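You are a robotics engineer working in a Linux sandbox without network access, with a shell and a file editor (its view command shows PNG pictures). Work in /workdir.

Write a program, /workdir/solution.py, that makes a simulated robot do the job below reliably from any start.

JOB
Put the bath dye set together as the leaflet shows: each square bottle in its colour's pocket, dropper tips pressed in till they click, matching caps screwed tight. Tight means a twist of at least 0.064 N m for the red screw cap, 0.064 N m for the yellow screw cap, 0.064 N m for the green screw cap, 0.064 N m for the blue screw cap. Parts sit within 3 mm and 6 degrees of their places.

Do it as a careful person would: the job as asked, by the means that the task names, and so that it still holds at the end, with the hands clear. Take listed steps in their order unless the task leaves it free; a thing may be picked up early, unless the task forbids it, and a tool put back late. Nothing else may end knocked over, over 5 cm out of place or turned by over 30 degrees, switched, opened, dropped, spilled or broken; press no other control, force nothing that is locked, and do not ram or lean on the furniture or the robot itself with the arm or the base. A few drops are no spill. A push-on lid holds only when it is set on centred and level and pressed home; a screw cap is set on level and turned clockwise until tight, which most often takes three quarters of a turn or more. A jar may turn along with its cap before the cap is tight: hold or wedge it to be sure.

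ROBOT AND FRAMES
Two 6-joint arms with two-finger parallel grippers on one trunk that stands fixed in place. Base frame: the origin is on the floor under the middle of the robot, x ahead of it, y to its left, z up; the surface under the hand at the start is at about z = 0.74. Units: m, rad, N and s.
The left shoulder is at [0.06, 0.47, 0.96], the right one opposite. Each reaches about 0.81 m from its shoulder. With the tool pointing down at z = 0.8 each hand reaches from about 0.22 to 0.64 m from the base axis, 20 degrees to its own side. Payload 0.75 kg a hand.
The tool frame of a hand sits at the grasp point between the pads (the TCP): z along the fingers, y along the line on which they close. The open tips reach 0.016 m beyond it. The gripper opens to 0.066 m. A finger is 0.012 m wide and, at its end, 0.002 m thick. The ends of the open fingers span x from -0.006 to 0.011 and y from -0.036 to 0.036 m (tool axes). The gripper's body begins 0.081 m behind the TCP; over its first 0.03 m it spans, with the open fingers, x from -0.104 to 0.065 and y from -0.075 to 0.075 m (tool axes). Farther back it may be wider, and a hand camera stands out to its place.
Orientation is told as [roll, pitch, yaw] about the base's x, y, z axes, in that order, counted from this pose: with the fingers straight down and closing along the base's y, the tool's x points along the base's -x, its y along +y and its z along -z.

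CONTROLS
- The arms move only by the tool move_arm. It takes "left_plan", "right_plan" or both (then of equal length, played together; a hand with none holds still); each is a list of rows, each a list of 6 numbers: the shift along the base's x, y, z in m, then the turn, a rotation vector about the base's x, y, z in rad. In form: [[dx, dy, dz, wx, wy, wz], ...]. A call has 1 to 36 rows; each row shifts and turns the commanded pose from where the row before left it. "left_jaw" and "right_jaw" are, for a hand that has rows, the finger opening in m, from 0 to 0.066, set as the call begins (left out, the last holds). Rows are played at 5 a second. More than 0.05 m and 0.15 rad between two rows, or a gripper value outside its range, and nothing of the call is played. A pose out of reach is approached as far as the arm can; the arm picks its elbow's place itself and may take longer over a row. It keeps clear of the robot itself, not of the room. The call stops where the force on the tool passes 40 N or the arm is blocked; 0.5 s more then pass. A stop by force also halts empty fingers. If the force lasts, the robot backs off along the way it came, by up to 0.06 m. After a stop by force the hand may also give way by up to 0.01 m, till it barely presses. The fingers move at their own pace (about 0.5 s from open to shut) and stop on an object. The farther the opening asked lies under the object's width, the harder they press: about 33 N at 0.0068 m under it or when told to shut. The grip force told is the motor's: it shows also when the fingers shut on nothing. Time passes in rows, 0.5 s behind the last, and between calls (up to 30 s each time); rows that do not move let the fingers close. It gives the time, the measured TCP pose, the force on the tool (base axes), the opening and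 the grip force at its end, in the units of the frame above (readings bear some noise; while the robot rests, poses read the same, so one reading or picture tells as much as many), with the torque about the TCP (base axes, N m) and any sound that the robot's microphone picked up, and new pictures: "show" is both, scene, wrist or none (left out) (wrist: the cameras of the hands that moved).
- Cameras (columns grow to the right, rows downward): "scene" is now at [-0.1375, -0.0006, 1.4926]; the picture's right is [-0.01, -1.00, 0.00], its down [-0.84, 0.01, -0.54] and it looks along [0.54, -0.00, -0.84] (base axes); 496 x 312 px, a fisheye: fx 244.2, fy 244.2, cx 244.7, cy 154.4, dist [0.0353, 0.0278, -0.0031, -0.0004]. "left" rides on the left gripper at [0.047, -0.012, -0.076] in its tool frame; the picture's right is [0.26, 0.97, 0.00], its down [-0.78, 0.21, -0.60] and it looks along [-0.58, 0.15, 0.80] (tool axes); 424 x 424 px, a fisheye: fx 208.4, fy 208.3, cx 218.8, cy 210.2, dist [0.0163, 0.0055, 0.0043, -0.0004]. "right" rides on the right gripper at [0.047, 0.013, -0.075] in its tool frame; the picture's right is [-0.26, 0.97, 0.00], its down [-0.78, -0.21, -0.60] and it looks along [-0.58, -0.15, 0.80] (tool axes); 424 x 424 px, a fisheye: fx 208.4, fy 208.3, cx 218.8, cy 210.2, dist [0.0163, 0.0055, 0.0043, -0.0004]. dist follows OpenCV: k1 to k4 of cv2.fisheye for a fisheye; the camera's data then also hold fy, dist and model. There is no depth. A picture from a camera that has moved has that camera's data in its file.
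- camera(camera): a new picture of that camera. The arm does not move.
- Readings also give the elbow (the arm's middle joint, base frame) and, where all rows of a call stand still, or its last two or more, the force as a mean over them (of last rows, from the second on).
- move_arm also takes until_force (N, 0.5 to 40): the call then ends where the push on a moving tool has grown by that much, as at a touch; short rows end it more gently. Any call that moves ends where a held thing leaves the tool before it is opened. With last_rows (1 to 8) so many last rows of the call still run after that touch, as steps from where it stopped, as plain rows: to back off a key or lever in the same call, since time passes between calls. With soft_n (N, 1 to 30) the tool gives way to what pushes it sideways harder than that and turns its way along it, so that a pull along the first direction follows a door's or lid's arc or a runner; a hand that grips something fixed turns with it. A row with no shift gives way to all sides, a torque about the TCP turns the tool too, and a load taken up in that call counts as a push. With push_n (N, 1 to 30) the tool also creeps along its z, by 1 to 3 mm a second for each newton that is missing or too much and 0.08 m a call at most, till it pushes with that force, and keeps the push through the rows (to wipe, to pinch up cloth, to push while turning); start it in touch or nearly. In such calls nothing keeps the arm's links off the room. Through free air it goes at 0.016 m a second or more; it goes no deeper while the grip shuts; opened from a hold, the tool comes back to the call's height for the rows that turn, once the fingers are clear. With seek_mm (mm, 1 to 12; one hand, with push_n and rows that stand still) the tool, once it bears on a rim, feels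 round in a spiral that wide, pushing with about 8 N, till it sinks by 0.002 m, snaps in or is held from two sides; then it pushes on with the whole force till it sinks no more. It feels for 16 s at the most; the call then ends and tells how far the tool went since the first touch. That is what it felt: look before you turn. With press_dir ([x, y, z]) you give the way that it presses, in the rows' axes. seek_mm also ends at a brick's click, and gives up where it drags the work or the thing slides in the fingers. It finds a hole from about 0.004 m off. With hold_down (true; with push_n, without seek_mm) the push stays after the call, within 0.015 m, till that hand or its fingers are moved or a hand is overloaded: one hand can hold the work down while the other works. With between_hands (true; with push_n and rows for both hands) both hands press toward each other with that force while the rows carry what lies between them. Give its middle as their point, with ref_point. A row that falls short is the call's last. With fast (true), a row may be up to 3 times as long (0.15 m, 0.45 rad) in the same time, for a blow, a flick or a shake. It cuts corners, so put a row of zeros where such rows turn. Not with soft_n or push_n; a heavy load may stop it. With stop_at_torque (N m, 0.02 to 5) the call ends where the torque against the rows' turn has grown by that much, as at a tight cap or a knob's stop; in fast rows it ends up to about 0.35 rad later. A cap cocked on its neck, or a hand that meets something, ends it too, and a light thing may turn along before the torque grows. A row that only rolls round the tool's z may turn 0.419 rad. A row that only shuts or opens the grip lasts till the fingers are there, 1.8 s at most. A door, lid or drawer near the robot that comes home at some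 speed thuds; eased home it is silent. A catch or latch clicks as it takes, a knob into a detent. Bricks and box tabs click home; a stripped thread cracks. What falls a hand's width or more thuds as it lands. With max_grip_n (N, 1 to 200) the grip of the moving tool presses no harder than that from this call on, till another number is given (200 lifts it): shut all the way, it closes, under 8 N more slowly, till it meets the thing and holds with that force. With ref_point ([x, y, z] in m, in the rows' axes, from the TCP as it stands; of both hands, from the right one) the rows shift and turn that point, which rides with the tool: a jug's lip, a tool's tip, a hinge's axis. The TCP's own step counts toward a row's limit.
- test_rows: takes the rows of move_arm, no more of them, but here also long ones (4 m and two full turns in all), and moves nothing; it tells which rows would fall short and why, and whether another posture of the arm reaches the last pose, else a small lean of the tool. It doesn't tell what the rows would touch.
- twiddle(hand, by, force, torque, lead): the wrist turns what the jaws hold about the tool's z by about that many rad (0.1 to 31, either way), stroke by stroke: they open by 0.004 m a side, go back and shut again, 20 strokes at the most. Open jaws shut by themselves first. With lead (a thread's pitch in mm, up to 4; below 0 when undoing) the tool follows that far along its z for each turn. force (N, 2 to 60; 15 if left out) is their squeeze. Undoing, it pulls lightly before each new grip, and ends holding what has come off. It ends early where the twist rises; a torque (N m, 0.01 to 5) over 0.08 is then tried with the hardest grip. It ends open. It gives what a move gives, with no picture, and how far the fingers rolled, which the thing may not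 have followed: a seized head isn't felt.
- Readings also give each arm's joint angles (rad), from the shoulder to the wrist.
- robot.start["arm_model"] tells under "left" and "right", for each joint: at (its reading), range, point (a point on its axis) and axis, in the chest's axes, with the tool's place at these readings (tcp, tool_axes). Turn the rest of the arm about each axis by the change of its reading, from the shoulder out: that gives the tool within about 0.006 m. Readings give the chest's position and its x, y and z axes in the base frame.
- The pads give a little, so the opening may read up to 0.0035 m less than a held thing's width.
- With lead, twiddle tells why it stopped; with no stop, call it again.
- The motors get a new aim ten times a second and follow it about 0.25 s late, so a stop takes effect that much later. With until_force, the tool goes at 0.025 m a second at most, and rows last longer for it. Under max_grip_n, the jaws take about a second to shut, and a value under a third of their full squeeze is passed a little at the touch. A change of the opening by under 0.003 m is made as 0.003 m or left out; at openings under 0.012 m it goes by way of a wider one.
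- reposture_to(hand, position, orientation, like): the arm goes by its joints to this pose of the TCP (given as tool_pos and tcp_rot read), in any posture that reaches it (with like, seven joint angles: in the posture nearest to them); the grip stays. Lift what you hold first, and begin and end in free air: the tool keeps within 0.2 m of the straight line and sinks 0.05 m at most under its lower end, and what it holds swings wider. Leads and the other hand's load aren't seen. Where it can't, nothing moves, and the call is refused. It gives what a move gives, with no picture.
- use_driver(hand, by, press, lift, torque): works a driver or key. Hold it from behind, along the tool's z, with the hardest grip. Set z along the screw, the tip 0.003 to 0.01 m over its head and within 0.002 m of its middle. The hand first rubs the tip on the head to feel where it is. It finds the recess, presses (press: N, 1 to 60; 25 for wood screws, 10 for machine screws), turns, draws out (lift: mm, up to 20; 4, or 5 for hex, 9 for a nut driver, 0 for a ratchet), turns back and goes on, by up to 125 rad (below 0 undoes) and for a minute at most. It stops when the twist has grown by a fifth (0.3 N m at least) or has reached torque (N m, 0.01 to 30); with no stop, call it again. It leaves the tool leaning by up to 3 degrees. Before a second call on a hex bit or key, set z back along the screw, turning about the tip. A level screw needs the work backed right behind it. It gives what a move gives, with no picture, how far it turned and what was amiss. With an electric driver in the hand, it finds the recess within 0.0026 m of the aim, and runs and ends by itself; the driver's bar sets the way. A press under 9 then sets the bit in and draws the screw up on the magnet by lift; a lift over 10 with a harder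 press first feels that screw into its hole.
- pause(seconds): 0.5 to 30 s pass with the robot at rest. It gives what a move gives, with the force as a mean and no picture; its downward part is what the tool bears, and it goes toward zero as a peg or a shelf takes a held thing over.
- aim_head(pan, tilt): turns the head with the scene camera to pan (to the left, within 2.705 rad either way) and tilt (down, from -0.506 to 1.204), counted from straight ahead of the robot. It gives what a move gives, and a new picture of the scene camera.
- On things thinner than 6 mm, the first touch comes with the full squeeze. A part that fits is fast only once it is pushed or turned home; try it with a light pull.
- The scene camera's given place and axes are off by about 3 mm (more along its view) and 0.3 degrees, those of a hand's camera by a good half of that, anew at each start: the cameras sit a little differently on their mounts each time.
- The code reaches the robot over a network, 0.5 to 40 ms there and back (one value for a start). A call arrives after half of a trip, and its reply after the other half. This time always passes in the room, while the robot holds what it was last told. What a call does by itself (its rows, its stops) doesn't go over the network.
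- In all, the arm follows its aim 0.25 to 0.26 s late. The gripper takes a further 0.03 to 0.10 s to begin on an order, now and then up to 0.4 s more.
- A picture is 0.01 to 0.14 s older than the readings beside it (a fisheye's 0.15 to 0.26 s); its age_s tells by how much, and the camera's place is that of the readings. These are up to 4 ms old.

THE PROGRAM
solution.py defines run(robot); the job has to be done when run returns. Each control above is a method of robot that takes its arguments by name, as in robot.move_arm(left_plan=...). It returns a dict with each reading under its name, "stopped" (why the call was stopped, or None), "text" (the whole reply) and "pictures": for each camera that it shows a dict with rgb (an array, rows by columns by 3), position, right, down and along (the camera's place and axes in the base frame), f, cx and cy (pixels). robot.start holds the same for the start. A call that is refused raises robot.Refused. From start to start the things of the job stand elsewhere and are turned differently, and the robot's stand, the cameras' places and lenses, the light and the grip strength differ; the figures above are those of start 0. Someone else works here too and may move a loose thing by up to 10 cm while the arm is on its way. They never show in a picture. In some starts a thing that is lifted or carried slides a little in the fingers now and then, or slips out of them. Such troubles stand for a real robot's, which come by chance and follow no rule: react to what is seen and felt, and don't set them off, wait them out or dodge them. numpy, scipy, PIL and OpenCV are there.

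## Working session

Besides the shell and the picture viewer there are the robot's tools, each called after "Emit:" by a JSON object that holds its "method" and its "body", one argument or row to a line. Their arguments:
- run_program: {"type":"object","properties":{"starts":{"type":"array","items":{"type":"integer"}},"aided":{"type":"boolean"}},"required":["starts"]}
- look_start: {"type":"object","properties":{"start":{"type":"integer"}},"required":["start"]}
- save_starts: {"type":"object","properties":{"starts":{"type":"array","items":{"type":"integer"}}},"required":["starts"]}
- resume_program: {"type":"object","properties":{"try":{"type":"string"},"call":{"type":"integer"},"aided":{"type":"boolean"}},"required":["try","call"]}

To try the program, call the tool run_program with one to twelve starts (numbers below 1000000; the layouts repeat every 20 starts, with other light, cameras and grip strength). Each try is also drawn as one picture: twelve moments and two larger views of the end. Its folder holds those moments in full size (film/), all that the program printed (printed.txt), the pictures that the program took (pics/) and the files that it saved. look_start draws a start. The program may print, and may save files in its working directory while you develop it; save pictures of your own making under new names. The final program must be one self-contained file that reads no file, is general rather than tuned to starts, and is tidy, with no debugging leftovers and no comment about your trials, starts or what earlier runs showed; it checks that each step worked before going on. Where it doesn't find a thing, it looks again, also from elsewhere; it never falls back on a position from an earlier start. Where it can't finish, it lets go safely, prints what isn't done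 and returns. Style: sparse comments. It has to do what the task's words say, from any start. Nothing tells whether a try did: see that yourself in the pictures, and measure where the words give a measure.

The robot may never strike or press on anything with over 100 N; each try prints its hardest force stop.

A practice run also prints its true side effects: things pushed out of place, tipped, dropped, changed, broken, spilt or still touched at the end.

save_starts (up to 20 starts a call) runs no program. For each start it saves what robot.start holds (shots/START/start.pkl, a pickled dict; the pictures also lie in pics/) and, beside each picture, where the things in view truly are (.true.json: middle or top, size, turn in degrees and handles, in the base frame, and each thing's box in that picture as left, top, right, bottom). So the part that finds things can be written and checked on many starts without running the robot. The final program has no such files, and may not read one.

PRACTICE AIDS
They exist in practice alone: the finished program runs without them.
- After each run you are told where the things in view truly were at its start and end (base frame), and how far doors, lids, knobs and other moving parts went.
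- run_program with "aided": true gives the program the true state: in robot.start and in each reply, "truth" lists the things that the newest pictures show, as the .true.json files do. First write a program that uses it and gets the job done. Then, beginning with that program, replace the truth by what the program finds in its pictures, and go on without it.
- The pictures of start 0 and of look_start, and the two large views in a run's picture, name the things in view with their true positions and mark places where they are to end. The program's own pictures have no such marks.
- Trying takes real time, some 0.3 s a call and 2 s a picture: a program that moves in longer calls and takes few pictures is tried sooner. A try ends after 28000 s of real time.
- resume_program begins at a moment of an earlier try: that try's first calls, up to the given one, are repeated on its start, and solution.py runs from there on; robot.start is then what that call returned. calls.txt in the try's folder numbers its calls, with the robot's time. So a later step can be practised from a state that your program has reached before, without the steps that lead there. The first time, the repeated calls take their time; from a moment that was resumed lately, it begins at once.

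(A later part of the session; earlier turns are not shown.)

```bash
cd /workdir && cat src/d_arm.py src/e_room.py src/f_workplace.py
```

```text
JOINTS = [0, 1, 3, 4, 5, 6]
STIFFNESS = np.array([100.0, 260.0, 300.0, 20.0, 100.0, 12.0])
STRAIGHTEST = 0.42
OPEN = 0.066
STILL = [0.0] * 6


class Setback(Exception):
    """A step did not go as planned; it may be tried again."""


class Unfinished(Exception):
    """The job can't be carried on."""


def hand(point, yaw=0.0):
    """The tool at point with its fingers straight down."""
    return Pose(point, yawed(yaw) @ DOWNWARD)


class Chain:
    """Kinematics of one arm, from the robot's arm model."""

    def __init__(self, model, chest):
        self.rest = np.array(model["at"])[JOINTS]
        self.limits = np.array(model["range"])[JOINTS]
        self.points = chest(np.array(model["point"])[JOINTS])
        self.axes = unit(np.array(model["axis"])[JOINTS] @ chest.R.T)
        self.tool = chest @ Pose(model["tcp"], squared_up(np.array(model["tool_axes"]).T))
        self.shoulder = self.points[1]

    def solve(self, q):
        link, axes, points = Pose((0, 0, 0)), [], []
        for axis, point, angle in zip(self.axes, self.points, q - self.rest):
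            axes.append(link.R @ axis)
            points.append(link(point))
            R = turn(axis * angle)
            link = link @ Pose(point - R @ point, R)
        tool = link @ self.tool
        return tool, np.vstack([np.cross(axes, tool.p - np.array(points)).T, np.array(axes).T])

    def forward(self, q):
        return self.solve(q)[0]

    def inverse(self, pose, q):
        q = np.array(q, float)
        for _ in range(25):
            tool, J = self.solve(q)
            miss = tool.to(pose)
            if np.abs(miss).max() < 1e-6:
                break
            step = np.linalg.solve(J.T @ J + 1e-7 * np.eye(6), J.T @ miss)
            q += step * min(1.0, 0.25 / np.abs(step).max())
            q[2] = max(q[2], 0.26)
        return q


class Arm:
    """One arm, commanded in true poses: it allows for the joints' offsets and for their friction.

    A moving joint rests at aim + sag - play * direction; sag and play are learnt from each move.
    """

    def __init__(self, robot, side):
        self.robot, self.side = robot, side
        self.sign = 1 if side == "left" else -1
        start = robot.start
        chest = Pose(start["chest position"], squared_up(np.array(start["chest axes"]).T))
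        self.chain = Chain(start["arm_model"][side], chest)
        self.offsets = np.zeros(6)
        self.slack = np.column_stack([[0, 0.023, 0.007, 0, -0.001, 0], [0.003, 0.018, 0.007, 0.0035, 0.004, 0.003]])
        self.slack_cov = np.array([np.diag([(0.4 * play) ** 2, (0.25 * play) ** 2]) for play in self.slack[:, 1]])
        self.heard = ""
        self.take(start)
        self.aim, self.aim_q, self.in_step = self.read_pose, self.q.copy(), False
        self.mount = self.read_pose.inv() @ View(start["pictures"][side]).cam
        self.load = self.held = self.width = None

    def take(self, reply):
        self.reply = reply
        R = Rotation.from_euler("xyz", reply[self.side + "_tcp_rot"]).as_matrix() @ DOWNWARD
        self.read_pose = Pose(reply[self.side + "_tool_pos"], R)
        self.q = self.chain.inverse(self.read_pose, np.array(reply[self.side + "_joint angles"])[JOINTS])
        self.gap = reply[self.side + "_finger_gap"]
        self.twist = reply[self.side + "_moment"][2]
        self.heard += reply.get("text", "").partition("heard:")[2].partition("\n")[0]

    @property
    def pose(self):
        return self.chain.forward(self.q + self.offsets)

    def grips(self):
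        return self.width - 0.0035 < self.gap < self.width + 0.0015

    def joints_for(self, pose, near):
        return self.chain.inverse(pose, near + self.offsets) - self.offsets

    def posture(self, pose):
        """The joint angles for pose, or None where it is out of reach."""
        x, y, _ = pose.p - self.chain.shoulder
        q = np.array([-self.sign * np.arctan2(y, x), 0.5, 1.3, 0.0, 1.35, 0.0])
        q[5] = -self.sign * turn_of(self.chain.forward(q).R.T @ pose.R)[2]
        q = self.joints_for(pose, q)
        q[5] = wrap(q[5])
        low, high = self.chain.limits.T
        fits = q[2] > STRAIGHTEST and (q > low + 0.08).all() and (q < high - 0.08).all()
        return q if fits and norm(self.chain.forward(q + self.offsets).to(pose)) < 1e-4 else None

    def outward(self, point):
        return unit((point - self.chain.shoulder) * [1, 1, 0])

    def distance(self, point):
        return norm((point - self.chain.shoulder)[:2])

    def drawn_in(self, pose):
        """The pose, brought toward the shoulder as far as is needed to reach it."""
        for back in np.arange(0, 0.1, 0.004):
            if self.posture(pose.moved(-back * self.outward(pose.p))) is not None:
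                return pose.moved(-back * self.outward(pose.p))
        return pose

    def admits(self, goal):
        """Whether the robot's own body leaves room for the tool at goal, and a little lower."""
        aims, q = [self.aim], self.q
        for pose in self.route([goal.raised(0.1), goal.raised(-0.006)], 0.05)[::-1][::2][::-1]:
            q = self.joints_for(pose, q)
            aims.append(self.chain.forward(q))
        rows = [a.to(b).tolist() for a, b in zip(aims, aims[1:])]
        return "body" not in self.robot.test_rows(**{self.side + "_plan": rows})["text"]

    def learn(self, before, direction):
        travel = np.abs(self.q - before).max()
        for j in range(6):
            self.slack_cov[j, 0, 0] += 0.001 ** 2 + (0.03 * travel) ** 2
            if direction[j]:
                h = np.array([1.0, -direction[j]])
                spread = self.slack_cov[j] @ h
                gain = spread / (h @ spread + 0.0015 ** 2 + (0.03 * travel) ** 2)
                self.slack[j] += gain * (self.q[j] - self.aim_q[j] - h @ self.slack[j])
                self.slack_cov[j] -= np.outer(gain, spread)

    def send(self, aims, jaw=None, still=0, **options):
        """Plays the joint aims as rows, split where they are too long for one."""
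        rows = []
        for q in aims:
            aim = self.chain.forward(q)
            step = self.aim.to(aim)
            count = int(max(norm(step[:3]) / 0.048, norm(step[3:]) / 0.145)) + 1
            rows += [(step / count).tolist()] * count
            self.aim, self.aim_q = aim, q
        rows = (rows + [STILL] * still) or [STILL]
        if jaw is not None:
            options[self.side + "_jaw"] = float(np.clip(jaw, 0, OPEN))
        for i in range(0, len(rows), 36):
            self.take(self.robot.move_arm(**{self.side + "_plan": rows[i:i + 36]}, **options))
            if self.reply["stopped"] or "out of reach" in self.reply["text"]:
                self.aim, self.aim_q, self.in_step = self.read_pose, self.q.copy(), False
                raise Setback(f"the {self.side} arm was stopped: {self.reply['stopped'] or 'it cannot get there'}")

    def reposture(self, pose):
        """Goes to pose by the joints, after which the commanded pose is known exactly."""
        q = self.posture(pose)
        aim = self.chain.forward(q)
        angles = Rotation.from_matrix(aim.R @ DOWNWARD).as_euler("xyz")
        self.take(self.robot.reposture_to(hand=self.side, position=aim.p.tolist(), orientation=angles.tolist(),
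                                          like=np.insert(q, 2, 0).tolist()))
        self.aim, self.aim_q, self.in_step = aim, q, True

    def follow(self, poses, push=None, **options):
        """Goes through the poses. With push (N, downward) the tool may touch something, so nothing is learnt."""
        sag, play = self.slack.T
        q, aim, aims, direction = self.q, self.aim_q, [], np.zeros(6)
        for pose in poses:
            goal = self.joints_for(pose, q)
            moving = np.abs(goal - q) > 0.0006
            direction = np.where(moving, np.sign(goal - q), direction)
            taut = np.where(moving, q - sag + play * direction, aim)
            if push is None and not aims and np.abs(taut - aim).max() > 0.01 and np.abs(goal - q).max() > 0.01:
                aims.append(taut)
            aim = np.where(moving, goal - sag + play * direction, aim if push is None else q - sag + play * direction)
            q = np.where(moving, goal, q)
            aims.append(aim - (push or 0) * self.chain.solve(q)[1][2] / STIFFNESS)
        before = self.q
        self.send(aims, **options)
        if push is None:
            self.learn(before, direction)

    def route(self, goals, step=0.03):
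        """Poses along straight lines through the goals; the wrist rolls the way that its range allows."""
        poses, here, start = [], self.pose, self.q
        for goal in goals:
            end = self.posture(goal)
            way = here.to(goal)
            long_way = end is not None and abs(end[5] - start[5]) > 1.5
            count = int(max(norm(way[:3]) / step, (abs(end[5] - start[5]) if long_way else norm(way[3:])) / 0.13)) + 1
            for t in np.arange(1, count + 1) / count:
                pose = here.moved(way[:3] * t, way[3:] * t)
                poses.append(Pose(pose.p, self.chain.forward(start + t * (end - start) + self.offsets).R) if long_way else pose)
            here, start = goal, start if end is None else end
        return poses

    def move(self, *goals, step=0.03, **options):
        self.follow(self.route(goals, step), **options)

    def settle(self, goal, within=0.0006, tries=6):
        for _ in range(tries):
            miss = self.pose.to(goal)
            if norm(miss[:2]) < within and abs(miss[2]) < 2 * within and norm(miss[3:]) < 0.012:
                return
            self.move(goal, step=0.006)

    def lower(self, goal, force=4.0):
        """Sinks toward goal till it is there or bears on something; gives the height that is left."""
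        push = 0.0
        for _ in range(40):
            left = self.pose.p[2] - goal.p[2]
            if left < 0.0008 or push > force:
                break
            self.follow([goal.raised(max(0, left - 0.003))], push=push)
            push = 0.0 if self.pose.p[2] - goal.p[2] < left - 0.001 else push + 2.0
        return self.pose.p[2] - goal.p[2]

    def relax(self):
        """Takes the push off the tool and leaves it where it is."""
        self.send([self.q - self.slack[:, 0]])

    def shut(self, force=200):
        self.send([], jaw=0, still=4 if force > 50 else 7, max_grip_n=force)

    def open(self, width):
        self.send([], jaw=width, still=2)

    def look(self):
        self.take(self.robot.pause(seconds=0.5))
        view = View(self.robot.camera(camera=self.side)["pictures"][self.side])
        view.q, view.gap, view.tool = self.q, self.gap, self.pose
        view.cam = view.tool @ self.mount
        view.free = past_fingers(view)
        return view

    def fit_mount(self, views):
        """Refines the camera's place on the gripper from the open fingers, which stay dark in all the views."""
        view = View({**self.robot.start["pictures"][self.side], "rgb": np.max([v.rgb for v in views], 0)})
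        view.cam, edges = self.mount, finger_edges(views[0].gap)
        shifts = box(*[(-0.007, 0.007)] * 3, 0.0008)
        start = Pose(shifts[np.argmax(agreement(view, edges, Pose((0, 0, 0)), shifts))])
        fit = fit_edges(view, lambda _: edges, Pose((0, 0, 0)), information([0.003] * 3 + [0.002] * 3), (3, 2, 2), start=start)
        if fit.share > 0.6:
            self.mount = fit.pose.inv() @ self.mount

    def calibrate(self, sightings, stand):
        """Finds the joint offsets that make all sightings of the level stand agree; gives its pose and the misfit."""
        spread = np.array([0.015, 0.015, 0.015, 0.06, 0.06, 0.06, 0.004, 0.004, 0.001, 0.012])
        whiten = [np.linalg.cholesky(loosened(info, [3e-4] * 3 + [4e-3] * 3)).T for _, _, info in sightings]

        def miss(x):
            place = stand.moved(x[6:9], x[9] * UP).inv()
            gaps = [place @ self.chain.forward(q + x[:6]) @ self.mount @ seen for q, seen, _ in sightings]
            return np.concatenate([x / spread] + [w @ np.r_[d.p, turn_of(d.R)] for w, d in zip(whiten, gaps)])

        x = np.zeros(10)
        for _ in range(4):
            r = miss(x)
            J = np.column_stack([(miss(x + 1e-6 * e) - r) / 1e-6 for e in np.eye(10)])
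            x -= np.linalg.lstsq(J, r, rcond=None)[0]
        self.offsets = x[:6]
        return stand.moved(x[6:9], x[9] * UP), float(np.abs(miss(x)).max())


GRIPPER_BODY = np.vstack([box((-0.025, 0.03), (-0.075, 0.075), (-0.1, -0.076)), box((-0.118, -0.04), (-0.025, 0.025), (-0.137, -0.095)),
                          box((0.03, 0.066), (-0.025, 0.025), (-0.092, -0.072)), box((-0.04, 0.04), (-0.04, 0.04), (-0.215, -0.1), 0.03)])


def gripper_points(gap):
    return np.vstack([GRIPPER_BODY, finger_sections(gap, 1).reshape(-1, 3), finger_sections(gap, -1).reshape(-1, 3)])


class Leaflet:
    """The standing leaflet. Its frame lies at the right end of its foot, x toward its back and y along it."""
    width, height, lean = 0.42, 0.265, 0.555
    yaws = (0.0,)

    def __init__(self, view, stand):
        shifts = level_grid((0.45, 0.25, TABLE), (0.25, 0.4), 0.004).reshape(-1, 3)
        score, _ = rate(view, self, Pose((0.45, 0.25, TABLE)), shifts - (0.45, 0.25, TABLE))
        if score.max() > 0.52:
            self.pose = fit_edges(view, self.edges, Pose(shifts[np.argmax(score)]), information([0.005, 0.005, 1e-4, 1e-3, 1e-3, 0.05]), (2, 1.5)).pose
        else:
            self.pose = Pose((stand.p[0] - 0.04, stand.p[1] + 0.14, TABLE))

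    def face(self, y, z):
        return np.stack(np.broadcast_arrays(self.lean * np.array(z), y, z), -1)

    def edges(self, _):
        foot, ridge = self.face((0, 0.2), 0), self.face((0, 0.2), self.height)
        return joined([line(*foot, (-1, 0, 0), 0, spacing=0.008), line(*ridge, UP, 0, spacing=0.008),
                       line(foot[0], ridge[0], (0, -1, 0), 0, spacing=0.008), line(foot[0], (0.19, 0, 0), (0, -1, 0), 0, spacing=0.006)])

    def patches(self, _):
        return {"white": self.face(0.008, np.linspace(0.01, 0.25, 7)), "dim": self.face(np.linspace(0.03, 0.12, 7), 0.06),
                "red": np.array([(-0.012, y, 0) for y in (-0.01, 0.01, 0.03, 0.05)])}

    def clearance(self, points):
        x, y, z = self.pose.inv()(points).T
        face = (self.lean * z - x) / np.hypot(1, self.lean)
        return np.max([face, x - 0.2, -y, y - self.width, z - self.height], 0).min()


def part_clearance(part, pose, points):
    x, y, z = (points - pose.p).T
    return np.maximum(np.hypot(x, y) - part.radius, z - part.top).min()


def stand_clearance(stand, points):
    x, y, z = stand.inv()(points).T
    return np.max([np.abs(x) - 0.13, np.abs(y) - 0.042, z], 0).min()


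def bare_table(view, grid):
    """Which points of a raster on the table show its red top, or can't be seen."""
    return (view.sample(grid, view.likeness["red"]) > 0.5) | (view.sample(grid, view.free) < 0.5)


CRUISE = 0.9
REACH = 0.578
STAND_EDGES = stand_edges()
HEAD_AIMS = ((0.15, 0.95), (-0.3, 0.95), (0.55, 0.95), (0.15, 0.7))
STUDY = ((0.15, 0.0), (0.12, 0.5), (0.12, -0.7), (0.095, 0.0), (0.13, 0.25), (0.11, -0.35), (0.14, -0.15))


class Workplace:
    """The arms, and what they know of the things round them."""

    def __init__(self, robot):
        self.robot = robot
        self.arms = [Arm(robot, "left"), Arm(robot, "right")]
        self.parts = [sort(colour) for sort in (Bottle, Tip, Cap) for colour in COLOURS]
        self.fitted, self.tight = [], []
        self.head = self.scene = self.stand = self.first_stand = self.leaflet = None

    def socket(self, part, height, yaw=0.0):
        return self.stand @ Pose(pocket_centre(part.pocket) + height * UP, yawed(yaw))

    def standing(self):
        """The parts whose places are known, with their poses."""
        loads = [arm.load for arm in self.arms]
        return [(part, self.socket(part, part.seat) if part in self.fitted else part.pose)
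                for part in self.parts if part not in loads and (part in self.fitted or part.pose)]

    def clearance(self, arm, poses, gap, target=None):
        """The least room between the gripper, at any of the poses, and the things round it, but for the target."""
        points = np.vstack([pose(gripper_points(gap)) for pose in poses])
        room = [self.leaflet.clearance(points)] if self.leaflet else [1.0]
        if arm.load and self.leaflet:
            room.append(self.leaflet.clearance(np.vstack([(pose @ arm.held)(arm.load.hull()) for pose in poses])))
        low = points[points[:, 2] < 0.87]
        if len(low) and self.stand:
            room.append(stand_clearance(self.stand, low) + 0.004)
            room += [part_clearance(part, pose, low) + 0.004 for part, pose in self.standing()
                     if target is None or norm((pose.p - target)[:2]) > 0.012]
        return min(room)

    def roomiest(self, arm, choices, gap, target=None):
        """Of several choices, each a list of poses, the first that is in reach and has room enough, else the roomiest."""
        best, most = None, 0.0
        for poses in choices:
            if any(arm.posture(pose) is None for pose in poses):
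                continue
            room, last = self.clearance(arm, poses, gap, target), poses[-1]
            if room > most and (last.p[0] > 0.29 or last.p[2] > 0.83 or arm.admits(last)):
                best, most = poses, room
                if room > 0.012:
                    break
        return best

    def travel(self, arm, goal, jaw=None):
        """Rises, crosses over to the goal by the roomiest way, and comes down to it."""
        here, gap, best = arm.pose, max(arm.gap, jaw or 0), (-1.0, None)
        way = here.to(goal)
        if norm(way[:2]) < 0.06 and norm(way[3:]) < 0.25 and not arm.load and here.p[2] > goal.p[2] - 0.01:
            return arm.move(goal, jaw=jaw)
        for height, back in ((CRUISE, 0), (CRUISE, 0.01), (CRUISE + 0.05, 0), (CRUISE + 0.05, 0.06)):
            ends = [arm.drawn_in(pose.raised(max(0, height - pose.p[2]))) for pose in (here, goal)]
            drawn_back = [Pose(np.r_[min(here.p[0], goal.p[0]) - back, end.p[1:]], end.R) for end in ends if back]
            route = arm.route([ends[0], *drawn_back, ends[1], goal])
            room = self.clearance(arm, [pose for pose in route if pose.p[2] > CRUISE - 0.01], gap)
            if room > best[0] + 0.002:
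                best = (room, route)
            if room > 0.01:
                break
        arm.follow(best[1], jaw=jaw)

    def park(self, arm):
        rest = hand((0.22, 0.4 * arm.sign, 0.98))
        if not arm.in_step:
            if arm.pose.p[2] < 0.95:
                arm.move(arm.drawn_in(arm.pose.raised(0.95 - arm.pose.p[2])))
            arm.reposture(rest)
        elif norm(arm.pose.to(rest)) > 0.05:
            self.travel(arm, rest)

    def make_way(self, arm):
        for other in self.arms:
            if other is not arm:
                self.park(other)

    def survey_scene(self):
        """Finds the stand and the leaflet with the head's camera; tells whether the stand has moved."""
        for arm in self.arms:
            self.park(arm)
        for aim in HEAD_AIMS:
            if aim != self.head:
                self.robot.aim_head(pan=aim[0], tilt=aim[1])
                self.robot.pause(seconds=0.5)
                self.head = aim
            view = View(self.robot.camera(camera="scene")["pictures"]["scene"])
            stand = find_stand(view)
            if stand:
                moved = not self.scene or norm(stand.to(self.scene.stand) * [1, 1, 1, 0, 0, 0.1]) > 0.004
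                self.scene, view.stand, self.stand = view, stand, stand
                self.leaflet = self.leaflet or Leaflet(view, stand)
                return moved
        raise Setback("the stand is nowhere to be seen")

    def viewpoint(self, arm, target, distance, yaw):
        """A pose from which the camera sees target beyond the fingertips; the tool leans as far as it must to get there."""
        axis = np.cross(arm.outward(target), UP)
        choices = []
        for lean in np.arange(0, 0.8, 0.1):
            for spin in (0, -0.3, 0.3, -0.6):
                R = turn(lean * axis) @ yawed(yaw + spin) @ DOWNWARD
                pose = Pose(target - R @ [0.032, 0, distance], R)
                choices.append([pose, pose.moved(0.005 * arm.outward(target))])
        best = self.roomiest(arm, choices, OPEN)
        return best and best[0]

    def calibrate(self, arm):
        """Looks at the stand from several sides to learn the arm's true poses; tells whether that came out well."""
        self.make_way(arm)
        stand, views, sightings = self.scene.stand, [], []
        facing = wrap(yaw_of(stand.R) + np.pi / 2, np.pi)
        for distance, yaw in STUDY:
            pose = self.viewpoint(arm, stand.p, distance, facing + yaw * arm.sign)
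            if not pose:
                continue
            self.travel(arm, pose, jaw=OPEN)
            view, guess = arm.look(), stand
            views.append(view)
            arm.fit_mount(views)
            if not sightings:
                guess = match_stand(view, stand.p, 0.05, yaw_of(stand.R) + np.radians(np.arange(-9, 10, 3)))[1] or stand
            fit = fit_edges(view, lambda _: STAND_EDGES, guess, information([0.02] * 3 + [0.1] * 3), (10, 8, 6, 4, 3, 2, 2))
            if fit.share > 0.5 and fit.hits > 120:
                sightings.append((view.q, view.cam.inv() @ fit.pose, fit.info))
                stand, misfit = arm.calibrate(sightings, self.scene.stand)
                if misfit > 6 or len(sightings) == 4:
                    return misfit < 6
        return False
```

```bash
cd /workdir && cat src/g_job.py
```

```text
NUDGES = [(0, 0), (0, 0), (0.0015, 0), (-0.0015, 0), (0, 0.0015), (0, -0.0015), (0.003, 0), (-0.003, 0)]
THREAD_LEAD = 0.003 / (2 * np.pi)


class Job(Workplace):
    def reaches(self, arm, part):
        return arm.distance(self.socket(part, 0).p) < REACH

    def hide_stand(self, view, whole=False):
        """Masks the parts in the stand, and if asked the stand too."""
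        for part in self.fitted:
            view.hide(self.socket(part, part.seat)(part.hull()))
        if whole:
            for k in range(4):
                view.hide(self.stand(pocket_centre(k) + box((-0.037, 0.037), (-0.05, 0.035), (-0.034, 0), 0.04)))

    def note(self, view, wanted, centre, half):
        """Enters the places of the loose parts that the view shows, as far as they are needed next."""
        self.hide_stand(view, whole=True)
        sorts = (Tip, Cap) if isinstance(wanted, Tip) else type(wanted)
        tips = None
        for part in self.parts:
            if part.pose or part in self.fitted or not isinstance(part, sorts):
                continue
            level = np.r_[centre[:2], TABLE + 0.004 - part.bottom]
            if isinstance(part, Tip):
                found = tips = scan(view, part, level, half) if tips is None else tips
            else:
                found = scan(view, part, level, half)
            for score, pose in found:
                taken = any(norm((pose.p - other.p)[:2]) < 0.018 for _, other in self.standing())
                near = min(arm.distance(pose.p) for arm in self.arms) < REACH + 0.02
                if score > 0.55 and near and not taken and self.leaflet.clearance(pose.p[None]) > 0:
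                    part.pose = pose
                    break

    def search(self, part):
        """Looks over the table with the hands' cameras till the part is seen."""
        side = 1 if isinstance(part, Bottle) else -1
        first = part.last_seen if part.last_seen is not None else self.first_stand.p + (-0.07, 0.31 * side, 0)
        spots = sorted(box((0.27, 0.51), (-0.6, 0.6), (0, 0), 0.15)[::2], key=lambda spot: norm((spot - first)[:2]))
        for spot in [first] + spots:
            arm = min(self.arms, key=lambda arm: arm.distance(spot))
            spot = np.array([max(spot[0], 0.24), spot[1], TABLE + part.top / 2])
            pose = self.viewpoint(arm, spot, 0.17, 0.0)
            if pose:
                self.make_way(arm)
                self.travel(arm, pose, jaw=OPEN)
                self.note(arm.look(), part, spot, 0.18)
                if part.pose:
                    return
        raise Unfinished(f"the {part.name} is nowhere to be seen")

    def sight(self, arm, part, known=None):
        """Refines the part's pose from a new picture; gives what is known of it then."""
        view = arm.look()
        found = scan(view, part, part.pose.p, 0.018 if known is None else 0.005)
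        if found and found[0][0] > (0.45 if known is None else 0.3):
            start = found[0][1]
            start.R = yawed(yaw_of(part.pose.R) + wrap(yaw_of(start.R) - yaw_of(part.pose.R), np.pi / 2))
            prior, known = (start, information([0.004, 0.004, 0.003, 0.01, 0.01, 0.1])) if known is None else \
                (part.pose, loosened(known, [0.0008] * 3 + [0.004] * 3))
            fit = fit_edges(view, part.edges, prior, known, (3, 2, 2), floor=3, start=start)
            if fit.share > 0.4:
                part.pose, part.last_seen = fit.pose, fit.pose.p
                return fit.known
        part.pose, part.last_seen = None, part.pose.p
        self.note(view, part, part.last_seen, 0.14)
        raise Setback(f"the {part.name} is not where it was")

    def grip_choices(self, arm, part):
        """On the trays, small parts are taken with the gripper's long bracket turned away from the tall things behind."""
        if isinstance(part, Bottle):
            yaws = wrap(yaw_of(part.pose.R), np.pi / 2) + np.pi / 2 * np.array([0, -1, 1, 2])
        elif part.pose.p[0] + 0.055 < self.stand.p[0] and abs(part.pose.p[1]) < 0.1:
            yaws = [0, np.pi, -0.4, 0.4, -1.57, 1.57]
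        else:
            yaws = [np.pi, 3.0, 2.8, -3.0, -2.8, 0, 2.4, -2.4, 1.57, -1.57]
        for x, z, width in part.grips:
            for yaw in yaws:
                grip = hand(part.pose.p, yaw) @ Pose((-x, 0, -z))
                grip.width = width
                yield [grip.raised(part.top + FINGER_END + 0.008 - z), grip]

    def pick(self, arm, part):
        self.make_way(arm)
        if arm.gap > part.opening + 0.003:
            arm.open(part.opening)
        choice = self.roomiest(arm, self.grip_choices(arm, part), part.opening, part.pose.p)
        if not choice:
            raise Unfinished(f"the {part.name} can't be got at")
        hover, grip = choice
        part.pose = Pose(part.pose.p, grip.R @ DOWNWARD)
        wanted, rise = grip.inv() @ part.pose, hover.p[2] - grip.p[2]

        def over(height):
            return Pose(part.pose.p + height * UP, yawed(yaw_of(part.pose.R))) @ wanted.inv()

        above = [[over(rise + 0.025) @ Pose((-shift, 0, 0))] for shift in (0.044, 0.03, 0.015, 0)]
        self.travel(arm, (self.roomiest(arm, above, part.opening) or [hover])[0], jaw=part.opening)
        known = self.sight(arm, part)
        arm.move(over(rise), step=0.015)
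        arm.settle(over(rise), 0.002)
        known = self.sight(arm, part, known)
        arm.move(over(rise), over(0.003), step=0.008)
        arm.settle(over(0.003), 0.001)
        self.sight(arm, part, known)
        arm.settle(over(0), 0.0008, 4)
        x, _, z = arm.pose.inv()(part.pose.p)
        arm.width = grip.width
        arm.shut()
        if not arm.grips():
            raise Setback(f"the fingers missed the {part.name}")
        arm.load, arm.held = part, Pose((x, 0, z), DOWNWARD)
        arm.move(arm.pose.raised(0.025), step=0.008)

    def sight_load(self, view, arm):
        """Measures how the load lies in the fingers, and masks it."""
        part = arm.load
        if not arm.grips():
            raise Setback(f"the {part.name} has slipped")
        prior = view.tool @ arm.held
        edges = part.edges(prior.inv()(view.cam.p))
        shifts = box((-0.002, 0.002), (-0.001, 0.001), (-0.004, 0.014), 0.0006)
        score = agreement(view, edges, prior, shifts @ view.tool.R.T) - 12 * np.linalg.norm(shifts * [2, 2, 1], axis=1)
        start = view.tool @ arm.held.moved(shifts[np.argmax(score)])
        fit = fit_edges(view, part.edges, prior, information([0.0007, 0.0005, 0.002, 0.004, 0.01, 0.006]), (3, 2, 2), floor=3, start=start)
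        if fit.share > 0.4:
            arm.held = view.tool.inv() @ fit.pose
        view.hide(fit.pose(part.hull()))

    def sight_stand(self, view, doubt):
        """Finds the stand within doubt of where it was; if it isn't there, looks for it from the head."""
        self.hide_stand(view)
        shifts = level_grid((0, 0, 0), (doubt, doubt), 0.001).reshape(-1, 3)
        start = self.stand.moved(shifts[np.argmax(agreement(view, STAND_EDGES[::2], self.stand, shifts))])
        known = information([doubt, doubt, 0.003, 0.012, 0.012, 0.03])
        fit = fit_edges(view, lambda _: STAND_EDGES, self.stand, known, (5, 4, 3, 2, 2), start=start)
        if fit.share < 0.5 or fit.hits < 60:
            self.survey_scene()
            raise Setback("the stand is not where it was")
        self.stand = fit.pose

    def let_go(self, arm, opening):
        arm.relax()
        arm.load = None
        arm.open(opening)

    def free_spots(self):
        """Bare places on the table before the stand that both hands reach, the best first."""
        grid = level_grid((0.33, 0, TABLE), (0.15, 0.18), 0.003)
        room = 0.003 * cv2.distanceTransform(bare_table(self.scene, grid).astype(np.uint8), cv2.DIST_L2, 5)
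        spots = [(min(r, 0.045) - 0.03 * p[0] - 0.03 * abs(p[1]), p) for r, p in zip(room.ravel(), grid.reshape(-1, 3))
                 if r > 0.018 and 0.235 < p[0] < self.stand.p[0] - 0.055 and max(arm.distance(p) for arm in self.arms) < REACH - 0.01
                 and all(norm((p - pose.p)[:2]) > 0.05 for _, pose in self.standing())]
        kept = []
        for _, spot in sorted(spots, key=lambda item: -item[0]):
            if all(norm(spot - other) > 0.02 for other in kept):
                kept.append(spot)
        return kept

    def put_down(self, arm, part):
        """Stands the part where the other hand can take it."""
        self.make_way(arm)
        downs = (Pose(spot - part.bottom * UP, yawed(yaw)) @ arm.held.inv() for spot in self.free_spots() for yaw in (0, np.pi, -0.4, 0.4))
        choice = self.roomiest(arm, ([down.raised(0.03), down] for down in downs), part.opening)
        if not choice:
            raise Unfinished(f"there is no room to pass the {part.name} on")
        place = choice[1] @ arm.held
        self.travel(arm, choice[0])
        view = arm.look()
        self.sight_load(view, arm)
        if bare_table(view, level_grid((*place.p[:2], TABLE), (0.016, 0.016), 0.002)).mean() < 0.8:
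            self.survey_scene()
            raise Setback("something is in the way on the table")
        goal = place @ arm.held.inv()
        arm.move(goal.raised(0.009), step=0.008)
        if arm.lower(goal.raised(-0.008), 2.0) > 0.015 or not arm.grips():
            raise Setback(f"the {part.name} did not come down on the table")
        part.pose = Pose((*(arm.pose @ arm.held).p[:2], place.p[2]), place.R)
        self.let_go(arm, part.opening)
        arm.move(arm.pose.raised(0.04), step=0.012)

    def place(self, arm, part):
        """Takes the part in the hand to its pocket, or its bottle, and puts it home."""
        self.make_way(arm)
        facing = yaw_of(arm.pose.R @ DOWNWARD)
        yaws = np.arange(4) * np.pi / 2 if isinstance(part, Bottle) else np.arange(16) * np.pi / 8
        yaws = sorted(yaws, key=lambda yaw: abs(np.cos(yaw)) + 0.1 * abs(wrap(yaw + yaw_of(self.stand.R) - facing)))

        def over(height, nudge=(0, 0)):
            return self.socket(part, height, yaw) @ Pose((*nudge, 0)) @ arm.held.inv()

        choices = [[self.socket(part, height, yaw) @ arm.held.inv() for height in (part.clear + 0.006, part.seat)] for yaw in yaws]
        choice = self.roomiest(arm, choices, part.opening - 0.006, self.socket(part, 0).p)
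        if not choice:
            raise Unfinished(f"the place of the {part.name} can't be got at")
        yaw = yaws[choices.index(choice)]
        self.travel(arm, arm.drawn_in(over(part.clear + 0.018)))
        view = arm.look()
        self.sight_load(view, arm)
        self.sight_stand(view, 0.012)
        arm.move(over(part.clear + 0.006), step=0.008)
        for nudge in NUDGES:
            arm.move(over(part.entry + 0.005, nudge), step=0.008)
            arm.settle(over(part.entry + 0.005, nudge), 0.001)
            view = arm.look()
            self.sight_load(view, arm)
            self.sight_stand(view, 0.003)
            arm.settle(over(part.entry + 0.003, nudge), 0.0005)
            left = arm.lower(over(part.seat - 0.004, nudge), 6.0 if isinstance(part, Bottle) else 2.0) - 0.004
            if not arm.grips():
                raise Setback(f"the {part.name} has slipped")
            if left < 0.0045 and (not isinstance(part, Tip) or self.press(arm, over(part.seat))):
                self.fitted.append(part)
                if isinstance(part, Cap):
                    arm.relax()
                    arm.load = None
                    return self.screw(arm, part, arm.held)
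                self.let_go(arm, part.opening - 0.005)
                return arm.move(arm.drawn_in(arm.pose.raised(0.04)), step=0.012)
        raise Setback(f"the {part.name} does not go in")

    def press(self, arm, goal):
        """Pushes straight down, harder and harder, till the tip clicks."""
        for force in range(4, 29, 3):
            if "snap" in arm.heard or "click" in arm.heard:
                return True
            arm.follow([goal.raised(arm.pose.p[2] - goal.p[2] - 0.001)], push=force)
        return "snap" in arm.heard or "click" in arm.heard

    def roll_room(self, arm, pose_at, direction, target):
        """How far the wrist can roll from where it is: clockwise for direction 1."""
        angle = 0.0
        while abs(arm.q[5] - arm.sign * direction * (angle + 0.1)) < 2.95 and \
                self.clearance(arm, [pose_at(direction * (angle + 0.1))], 0.04, target) > 0.006:
            angle += 0.1
        return angle

    def screw(self, arm, cap, held):
        """Turns the cap in strokes. The grip is light, so that the pads slip soon after the cap is tight."""
        axis, turned = (arm.pose @ held).p, 0.0
        arm.shut(11)

        def pose_at(angle):
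            sunk = min(0.006, THREAD_LEAD * (turned + max(angle, 0)))
            return Pose(axis - sunk * UP, yawed(yaw - angle)) @ held.inv()

        for _ in range(16):
            yaw = yaw_of((arm.pose @ held).R)
            stroke = self.roll_room(arm, pose_at, 1, axis)
            angles = np.arange(0.1, stroke + 0.01, 0.1)
            for i in range(0, len(angles), 5):
                poses = [pose_at(angle) for angle in angles[i:i + 5]]
                arm.follow(poses, push=2.0)
                behind = -arm.pose.to(poses[-1])[5]
                if (behind > 0.007 or arm.twist > 0.1) and self.is_tight(arm):
                    self.let_go(arm, 0.04)
                    self.tight.append(cap)
                    return arm.move(arm.drawn_in(arm.pose.raised(0.04)), step=0.012)
            turned += stroke
            if turned > 22:
                break
            self.let_go(arm, 0.04)
            yaw, held = yaw_of((arm.pose @ held).R), Pose((0, 0, cap.grips[0][1]), DOWNWARD)
            back = self.roll_room(arm, pose_at, -1, axis)
            arm.follow([pose_at(-angle) for angle in np.arange(0, back + 0.01, 0.1)])
            arm.settle(pose_at(-back), 0.0008, 3)
            arm.shut(11)
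        raise Setback(f"the {cap.name} does not get tight")

    def is_tight(self, arm):
        twists = []
        for _ in range(4):
            arm.take(self.robot.pause(seconds=0.5))
            twists.append(arm.twist)
        return np.mean(twists) > 0.12

    def stand_shift(self):
        """The least shift of the stand over bare table that brings all its pockets into reach."""
        pockets = self.stand([pocket_centre(k) for k in range(4)])
        if all(min(arm.distance(p) for arm in self.arms) < REACH for p in pockets):
            return None
        self.hide_stand(self.scene, whole=True)
        outline = self.stand(box((-0.134, 0.134), (-0.046, 0.046), (-0.034, -0.034), 0.006))
        for shift in sorted(box((-0.2, 0), (-0.08, 0.08), (0, 0), 0.004)[::2], key=norm):
            if all(min(arm.distance(p + shift) for arm in self.arms) < REACH - 0.007 for p in pockets) and \
                    bare_table(self.scene, outline + shift).mean() > 0.995 and self.leaflet.clearance(outline + shift) > 0.004:
                return shift
        raise Unfinished("the stand can't be brought into reach")

    def pull_stand(self, shift):
        """Draws the stand nearer by the wall between two empty pockets."""
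        full = {part.pocket for part in self.fitted}
        walls = [(pocket_centre(k) + pocket_centre(k + 1)) / 2 for k in (1, 0, 2) if not full & {k, k + 1}]
        yaw = yaw_of(self.stand.R)
        facing = wrap(yaw + np.pi / 2, np.pi) - yaw

        def tool(height):
            return self.stand @ Pose(wall + height * UP, yawed(facing) @ turn([0, -lean, 0]) @ DOWNWARD) @ Pose((-0.0034, 0, -FINGER_END))

        for wall, lean, arm in itertools.product(walls, np.arange(0, 0.75, 0.1), self.arms):
            if all(arm.posture(tool(height).moved(0.006 * arm.outward(tool(0).p))) is not None for height in (0.04, -0.016)):
                break
        else:
            raise Unfinished("the stand can't be taken hold of")
        self.make_way(arm)
        self.travel(arm, tool(0.04), jaw=0.045)
        self.sight_stand(arm.look(), 0.012)
        arm.move(tool(0.008), step=0.008)
        self.sight_stand(arm.look(), 0.004)
        arm.settle(tool(0.006), 0.001)
        arm.move(tool(-0.014), step=0.005)
        arm.width = 0.0275
        arm.shut()
        if arm.grips():
            goal = arm.pose.moved(shift + 0.003 * unit(shift))
            arm.move(goal, step=0.005, push=-1.0)
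        self.let_go(arm, 0.042)
        arm.move(arm.pose.raised(0.04), step=0.01)
        self.survey_scene()

    def advance(self, part):
        arm = next((arm for arm in self.arms if arm.load is part), None)
        if not arm:
            shift = self.stand_shift()
            if shift is not None:
                return self.pull_stand(shift)
            if not part.pose:
                self.search(part)
            arm = min(self.arms, key=lambda arm: (arm.distance(part.pose.p) > REACH, not self.reaches(arm, part), arm.distance(part.pose.p)))
            self.pick(arm, part)
        arm.heard = ""
        if self.reaches(arm, part):
            self.place(arm, part)
        else:
            self.put_down(arm, part)

    def recover(self):
        for arm in self.arms:
            if arm.load and not arm.grips():
                arm.load.pose, arm.load.last_seen, arm.load = None, arm.pose.p, None
            if arm.pose.p[2] < CRUISE - 0.01:
                arm.relax()
                if not arm.load:
                    arm.open(min(OPEN, arm.gap + 0.012))
                arm.move(arm.drawn_in(arm.pose.raised(CRUISE - arm.pose.p[2])), step=0.015)
            if not arm.in_step:
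                self.park(arm)

    def prepare(self):
        self.survey_scene()
        self.first_stand = self.stand
        for arm in self.arms:
            for _ in range(4):
                good = self.calibrate(arm)
                if not self.survey_scene() and good:
                    break
            else:
                raise Unfinished(f"the {arm.side} arm could not be matched with its camera")

    def assemble(self):
        self.prepare()
        for part in self.parts:
            for _ in range(10):
                if part in self.fitted:
                    break
                try:
                    self.advance(part)
                except Setback as setback:
                    print(f"Trying again: {setback}.")
                    self.recover()
            else:
                raise Unfinished(f"the {part.name} could not be fitted")
        for arm in self.arms:
            self.park(arm)
```

```bash
cd /workdir && cat tools/xdev.py tools/m1.py tools/mk.sh tools/dev.py tools/sv.py tools/k8.py tools/k9.py
```

```text
# ---- development hooks
import pickle, time as _time
np.set_printoptions(suppress=True,linewidth=220,precision=2)
VIEWS=[]
def keep(v,tag=''):
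    VIEWS.append((tag,v)); return v
def dump(extra=None):
    out=[]
    for tag,v in VIEWS:
        d={k:x for k,x in v.__dict__.items() if k not in ('free','smooth','grain','likeness')}; d['rgb']=v.rgb.astype(np.uint8)
        for k in list(d):
            if isinstance(d[k],Pose): d[k]=('pose',d[k].p,d[k].R)
        out.append((tag,d))
    pickle.dump((out,extra),open('views.pkl','wb'))
class Spy:
    def __init__(s,robot): s._r=robot; s.start=robot.start; s.Refused=robot.Refused; s.truth=robot.start.get('truth'); s.n=0; s.t=0; s.pics=0
    def __getattr__(s,name):
        f=getattr(s._r,name)
        def call(**k):
            r=f(**k); s.n+=1; s.t=r.get('time_s',s.t)
            if r.get('pictures'): s.pics+=1; s.truth=r.get('truth')
            ex=[ln for ln in r.get('text','').split('\n') if any(w in ln for w in ('heard','reach','stopped','short'))]
            if ex and name!='test_rows': print(f'[{s.n} {s.t:.1f}]',name,'TEXT',*ex)
            return r
        return call
SPY=None
def log(*a): print(f'[{SPY.n} {SPY.t:.1f}]',*a)
def P3(P): return f'{P.p*1e3} yaw {np.degrees(yaw_of(P.R)):.1f}'
import inspect
def caller(k=2): return inspect.stack(0)[k].function
_look=Arm.look
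def look(self):
    v=_look(self); v.truth=SPY.truth; v.side=self.side; v.call=SPY.n; v.load=self.load and self.load.name; v.held=self.held
    keep(v,caller()); return v
Arm.look=look
_fit=fit_edges
def fit_edges(view,model,prior,known,*a,**k):
    f=_fit(view,model,prior,known,*a,**k); d=prior.to(f.pose)
    log(f'   v{len(VIEWS)-1} fit {caller()} {f.hits}/{f.seen} at {f.pose.p*1e3} moved {d[:3]*1e3} {np.degrees(d[3:])}')
    view.__dict__.setdefault('fits',[]).append((getattr(getattr(model,'__self__',None),'name','stand' if caller()!='fit_mount' else 'mount'),f.pose.p,f.pose.R,prior.p,prior.R))
    return f
_match=match_stand
def match_stand(view,*a,**k):
    r=_match(view,*a,**k); log('   match',round(r[0],2),r[1] and P3(r[1]))
    if view.tool is None: view.truth=SPY.truth; keep(view,'scene')
    return r
_cal=Arm.calibrate
def cal(self,s,st):
    r=_cal(self,s,st); log(self.side,'offsets',np.degrees(self.offsets),'stand',P3(r[0]),'misfit %.1f'%r[1]); return r
Arm.calibrate=cal
def st(a,goal=None):
    s=f"{a.side} p {a.pose.p*1e3}"
    if goal is not None: m=goal.to(a.pose); s+=f" err {m[:3]*1e3} {np.degrees(m[3:])}"
    return s+f" F {a.reply[a.side+'_force']} Mz {a.twist} gap {a.gap*1e3:.1f} g {a.reply[a.side+'_grasp_force']}"
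def wrapm(cls,name,after=None,before=None):
    f=getattr(cls,name)
    def g(self,*a,**k):
        if before: before(self,*a,**k)
        r=f(self,*a,**k)
        if after: after(self,r,*a,**k)
        return r
    g.__name__=name; setattr(cls,name,g)
def truths(*names):
    return '; '.join(f"{t['name']} {t['centre']} y{t['yaw']:.0f} t{t['tilt']}" for t in (SPY.truth or []) if any(n in t['name'] for n in names))
def tname(part): return {'bottle':part.colour+' stock','cap':part.colour+' screw'}.get(part.sort,'dropper')
JOB=None
def snapshot(tag):
    import copy
    S={'arms':[{k:v for k,v in a.__dict__.items() if k not in('robot','reply','load')} for a in JOB.arms],'loads':[a.load and JOB.parts.index(a.load) for a in JOB.arms],
       'job':{k:v for k,v in JOB.__dict__.items() if k not in('robot','arms')},'start':START0}
    import io
    class Pk(pickle.Pickler):
        def reducer_override(s,o):
            if isinstance(o,(Pose,View,Chain,Part,Leaflet)): return (dict,(),None,None,iter([('__cls',type(o).__name__)]+[(k,v) for k,v in o.__dict__.items() if k not in('smooth','grain','likeness','truth','fits')]))
            return NotImplemented
    with open(f'snap_{SPY.n}.pkl','wb') as f: Pk(f).dump(S)
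    log('SNAP',tag)
def unsnap(path,robot):
    memo={}
    def re(o):
        if id(o) in memo: return memo[id(o)]
        if isinstance(o,dict) and '__cls' in o:
            c=globals()[o['__cls']]; x=c.__new__(c); memo[id(o)]=x; x.__dict__.update({k:re(v) for k,v in o.items() if k!='__cls'}); return x
        if isinstance(o,dict): return {k:re(v) for k,v in o.items()}
        if isinstance(o,list): return [re(v) for v in o]
        return o
    S=pickle.load(open(path,'rb')); global START0; START0=S['start']; now=robot.start; robot.start={**now,**START0}
    S=re(S); job=Job(robot); job.__dict__.update(S['job'])
    for a,d,l in zip(job.arms,S['arms'],S['loads']):
        a.__dict__.update(d); a.load=None if l is None else job.parts[l]; a.take(now)
    return job
START0=None
wrapm(Arm,'settle',after=lambda a,r,g,*x,**k:log('   settled',st(a,g)))
wrapm(Arm,'lower',after=lambda a,r,g,*x,**k:log('   lowered left %.1f'%(r*1e3),st(a,g)))
wrapm(Arm,'shut',after=lambda a,r,*x,**k:log('   shut',st(a)))
wrapm(Arm,'open',after=lambda a,r,*x,**k:log('   open',st(a)))
wrapm(Arm,'follow',after=lambda a,r,poses,push=None,**k:push is not None and log('      push',push,st(a,poses[-1])))
wrapm(Arm,'admits',after=lambda a,r,g:r or log('   not admitted',P3(g)))
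wrapm(Job,'advance',before=lambda j,p:snapshot(p.name))
for n_ in('pick','place','put_down'): wrapm(Job,n_,before=lambda j,a,p,n_=n_:log('==',n_,a.side,p.name,p.pose and P3(p.pose)))
wrapm(Job,'pull_stand',before=lambda j,s:log('== pull',s*1e3),after=lambda j,r,s:log('   pulled',P3(j.stand),truths('stand')))
wrapm(Job,'screw',before=lambda j,a,c,h:log('== screw'))
wrapm(Job,'is_tight',after=lambda j,r,a:log('   tight?',r))
wrapm(Job,'sight',after=lambda j,r,a,p,*x:log('      in tool',a.pose.inv()(p.pose.p)*1e3,truths(tname(p)) if not x else ''))
wrapm(Job,'sight_load',after=lambda j,r,v,a:log('      held',a.held.p*1e3,np.degrees(turn_of(a.held.R@DOWNWARD)),'|',truths(tname(a.load)) if a.load.sort!='dropper tip' else [(t['centre'],t['tilt']) for t in SPY.truth or [] if 'dropper' in t['name'] and norm(np.array(t['centre'])-a.pose.p)<0.04]))
wrapm(Job,'note',after=lambda j,r,*x:log('   noted',[(p.name[:22],np.round(p.pose.p[:2]*1e3).tolist()) for p in j.parts if p.pose and p not in j.fitted]))
_scan=scan
def scan(view,part,centre,half):
    r=_scan(view,part,centre,half); log('      scan',part.sort,part.colour,half,[(round(s,2),np.round(p.p[:2]*1e3).tolist()) for s,p in r[:6]]); return r
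def begin(robot,snap=None):
    global SPY,JOB,START0
    SPY=robot=Spy(robot)
    if snap:
        import glob
        JOB=unsnap(glob.glob(f'/workdir/runs/{snap[0]}*/snap_{snap[1]}.pkl')[0],robot); JOB.prepare=lambda:None; SPY.n=snap[1]
    else:
        START0={k:robot.start[k] for k in ('arm_model','chest position','chest axes','pictures')}
        JOB=Job(robot)
    return JOB
def run(robot):
    job=begin(robot)
    try: job.assemble()
    finally: dump(); log('END pictures',SPY.pics)
#!/bin/bash
cd /workdir; cat src/[a-y]_*.py tools/xdev.py $1 > solution.py; python3 -m py_compile solution.py
import sys,glob,json,pickle,time,os
exec(''.join(open(f).read() for f in sorted(glob.glob('/workdir/src/[a-y]_*.py'))))
np.set_printoptions(suppress=True,linewidth=220,precision=2)
def start(s): return pickle.load(open(f'/workdir/shots/{s}/start.pkl','rb'))
def things(s):
    T={}
    for c in ['scene','left','right']:
        for t in json.load(open(f'/workdir/shots/{s}/pics/000_{c}.true.json'))['things']: T[(t['name'],tuple(t['centre']))]=t
    return list(T.values())
def named(T,n): return [t for t in T if t['name']==n]
def show(name,ims,cols=3):
    ims=[np.clip(i,0,255).astype(np.uint8) for i in ims]
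    H=max(i.shape[0] for i in ims);W=max(i.shape[1] for i in ims)
    ims=[np.pad(i,((0,H-i.shape[0]),(0,W-i.shape[1]),(0,0))) for i in ims]
    while len(ims)%cols: ims.append(ims[0]*0)
    cv2.imwrite(f'/workdir/view/{name}.png',np.vstack([np.hstack(ims[i:i+cols]) for i in range(0,len(ims),cols)])[...,::-1])
def crop(view,P,half=60,sc=4,marks=(),text=''):
    c=np.round(view.project(P)).astype(int) if len(P)==3 else np.array(P)
    M=np.array([[-sc,0,(half+c[0])*sc],[0,-sc,(half+c[1])*sc]],float)
    im=np.clip(cv2.warpAffine(view.rgb,M,(2*half*sc,2*half*sc),flags=cv2.INTER_CUBIC),0,255).astype(np.uint8)
    for pts,col in marks:
        for q in (pts if pts.shape[1]==2 else view.project(pts))@M[:,:2].T+M[:,2]: cv2.circle(im,(int(round(q[0]*8)),int(round(q[1]*8))),8,col,-1,cv2.LINE_AA,3)
    cv2.putText(im,text,(4,14),0,0.45,(255,255,0),1)
    return im
def load_views(run):
    out,extra=pickle.load(open(glob.glob(f'/workdir/runs/{run}*/views.pkl')[0],'rb')); V=[]
    for tag,d in out:
        v=View.__new__(View); v.__dict__.update({k:(Pose(x[1],x[2]) if isinstance(x,tuple) and len(x)==3 and x[0]=='pose' else x) for k,x in d.items()})
        v.rgb=v.rgb.astype(np.float32); v.free=np.ones(v.rgb.shape[:2],np.float32); v.tag=tag; V.append(v)
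    return V,extra
def side(view,xy,z0,z1,half=0.022,px=0.00008,text=''):
    d=unit(np.r_[xy-view.cam.p[:2],0]); r=np.cross(d,UP)
    u,z=np.meshgrid(np.arange(-half,half,px),np.arange(z1,z0,-px))
    P=np.r_[xy,0]+u[...,None]*r+z[...,None]*UP
    q=view.project(P).astype(np.float32); im=np.clip(cv2.remap(view.rgb,q[...,0],q[...,1],cv2.INTER_CUBIC),0,255).astype(np.uint8)
    for k in range(int(np.ceil(z0*200)),int(z1*200)+1):
        y=int(round((z1-k/200)/px)); cv2.putText(im,str(k*5),(2,y+4),0,0.4,(0,255,0),1)
        for j in range(-int(half*200),int(half*200)+1): cv2.circle(im,(int(round((j/200+half)/px)),y),1 if j else 2,(0,255,0),-1)
    cv2.putText(im,text,(60,14),0,0.5,(255,255,0),1)
    return im
exec(open('/workdir/tools/dev.py').read())
# sv.py run tags(comma|all) [start:stop] [half scale]
V,_=load_views(sys.argv[1]); tags=sys.argv[2].split(',')
V=[(i,v) for i,v in enumerate(V) if v.tag in tags or tags==['all']]
if len(sys.argv)>3: V=eval('V['+sys.argv[3]+']')
half,sc=(int(sys.argv[4]),float(sys.argv[5])) if len(sys.argv)>4 else (212,1.1)
ims=[]
for i,v in V:
    c=(212,212) if half==212 else (220,175)
    im=v.rgb[max(0,c[1]-half):c[1]+half,c[0]-half:c[0]+half][::-1,::-1]
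    im=np.clip(cv2.resize(im,None,fx=sc,fy=sc,interpolation=cv2.INTER_CUBIC),0,255).astype(np.uint8); cv2.putText(im,f'{i} {v.tag}',(4,16),0,0.55,(255,255,0),2); ims.append(im)
show('f',ims,max(1,int(1900//ims[0].shape[1])))
exec(open('/workdir/tools/dev.py').read())
def tr(T): 
    t=named(T,'dye set leaflet'); return np.array(t[0]['centre'][:2])-(0.0965,0.21) if t else None
for r in ('018_start9','018_start10','018_start13'):
    V,e=load_views(r); v=V[0]; t=time.time(); l=Leaflet(v,Pose((0,0,0))); print(r,round(l.score,2),l.pose.p*1e3,np.degrees(yaw_of(l.pose.R)),tr(v.truth)*1e3,time.time()-t)
    class Rb: pass
    rb=Rb(); rb.start=start(int(r.split('start')[1]))
    for side in ('left','right'):
        a=Arm(rb,side); m0=a.mount; W=[v for v in V if v.tag=='calibrate' and v.side==side]
        for n in range(1,len(W)+1):
            a.mount=m0; a.fit_mount(W[:n]); print('   ',side,n,m0.to(a.mount)[:3]*1e3)
for s in range(20):
    v=View(start(s)['pictures']['scene']); l=Leaflet(v,Pose((0,0,0))); t=tr(things(s)); print(s,round(l.score,2),l.pose.p*1e3,np.degrees(yaw_of(l.pose.R)),None if t is None else t*1e3)
exec(open('/workdir/tools/dev.py').read())
ims=[]
for r in ('018_start9','018_start10','018_start13'):
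    V,e=load_views(r); v=V[0]; l=Leaflet(v,Pose((0,0,0)))
    E=l.edges(0); ims.append(crop(v,l.pose((0.05,0.05,0.1)),60,5,[(l.pose(E.point),(0,255,0))]+[(l.pose(p),(0,0,255)) for p in l.patches(0).values()])[::-1,::-1])
    y,z=np.meshgrid(np.arange(0.46,-0.06,-0.001),np.arange(0.3,-0.03,-0.001))
    ims.append(v.sample(l.pose(l.face(y,z))))
show('f',[ims[i] for i in (0,2,4,1,3,5)],3)
```

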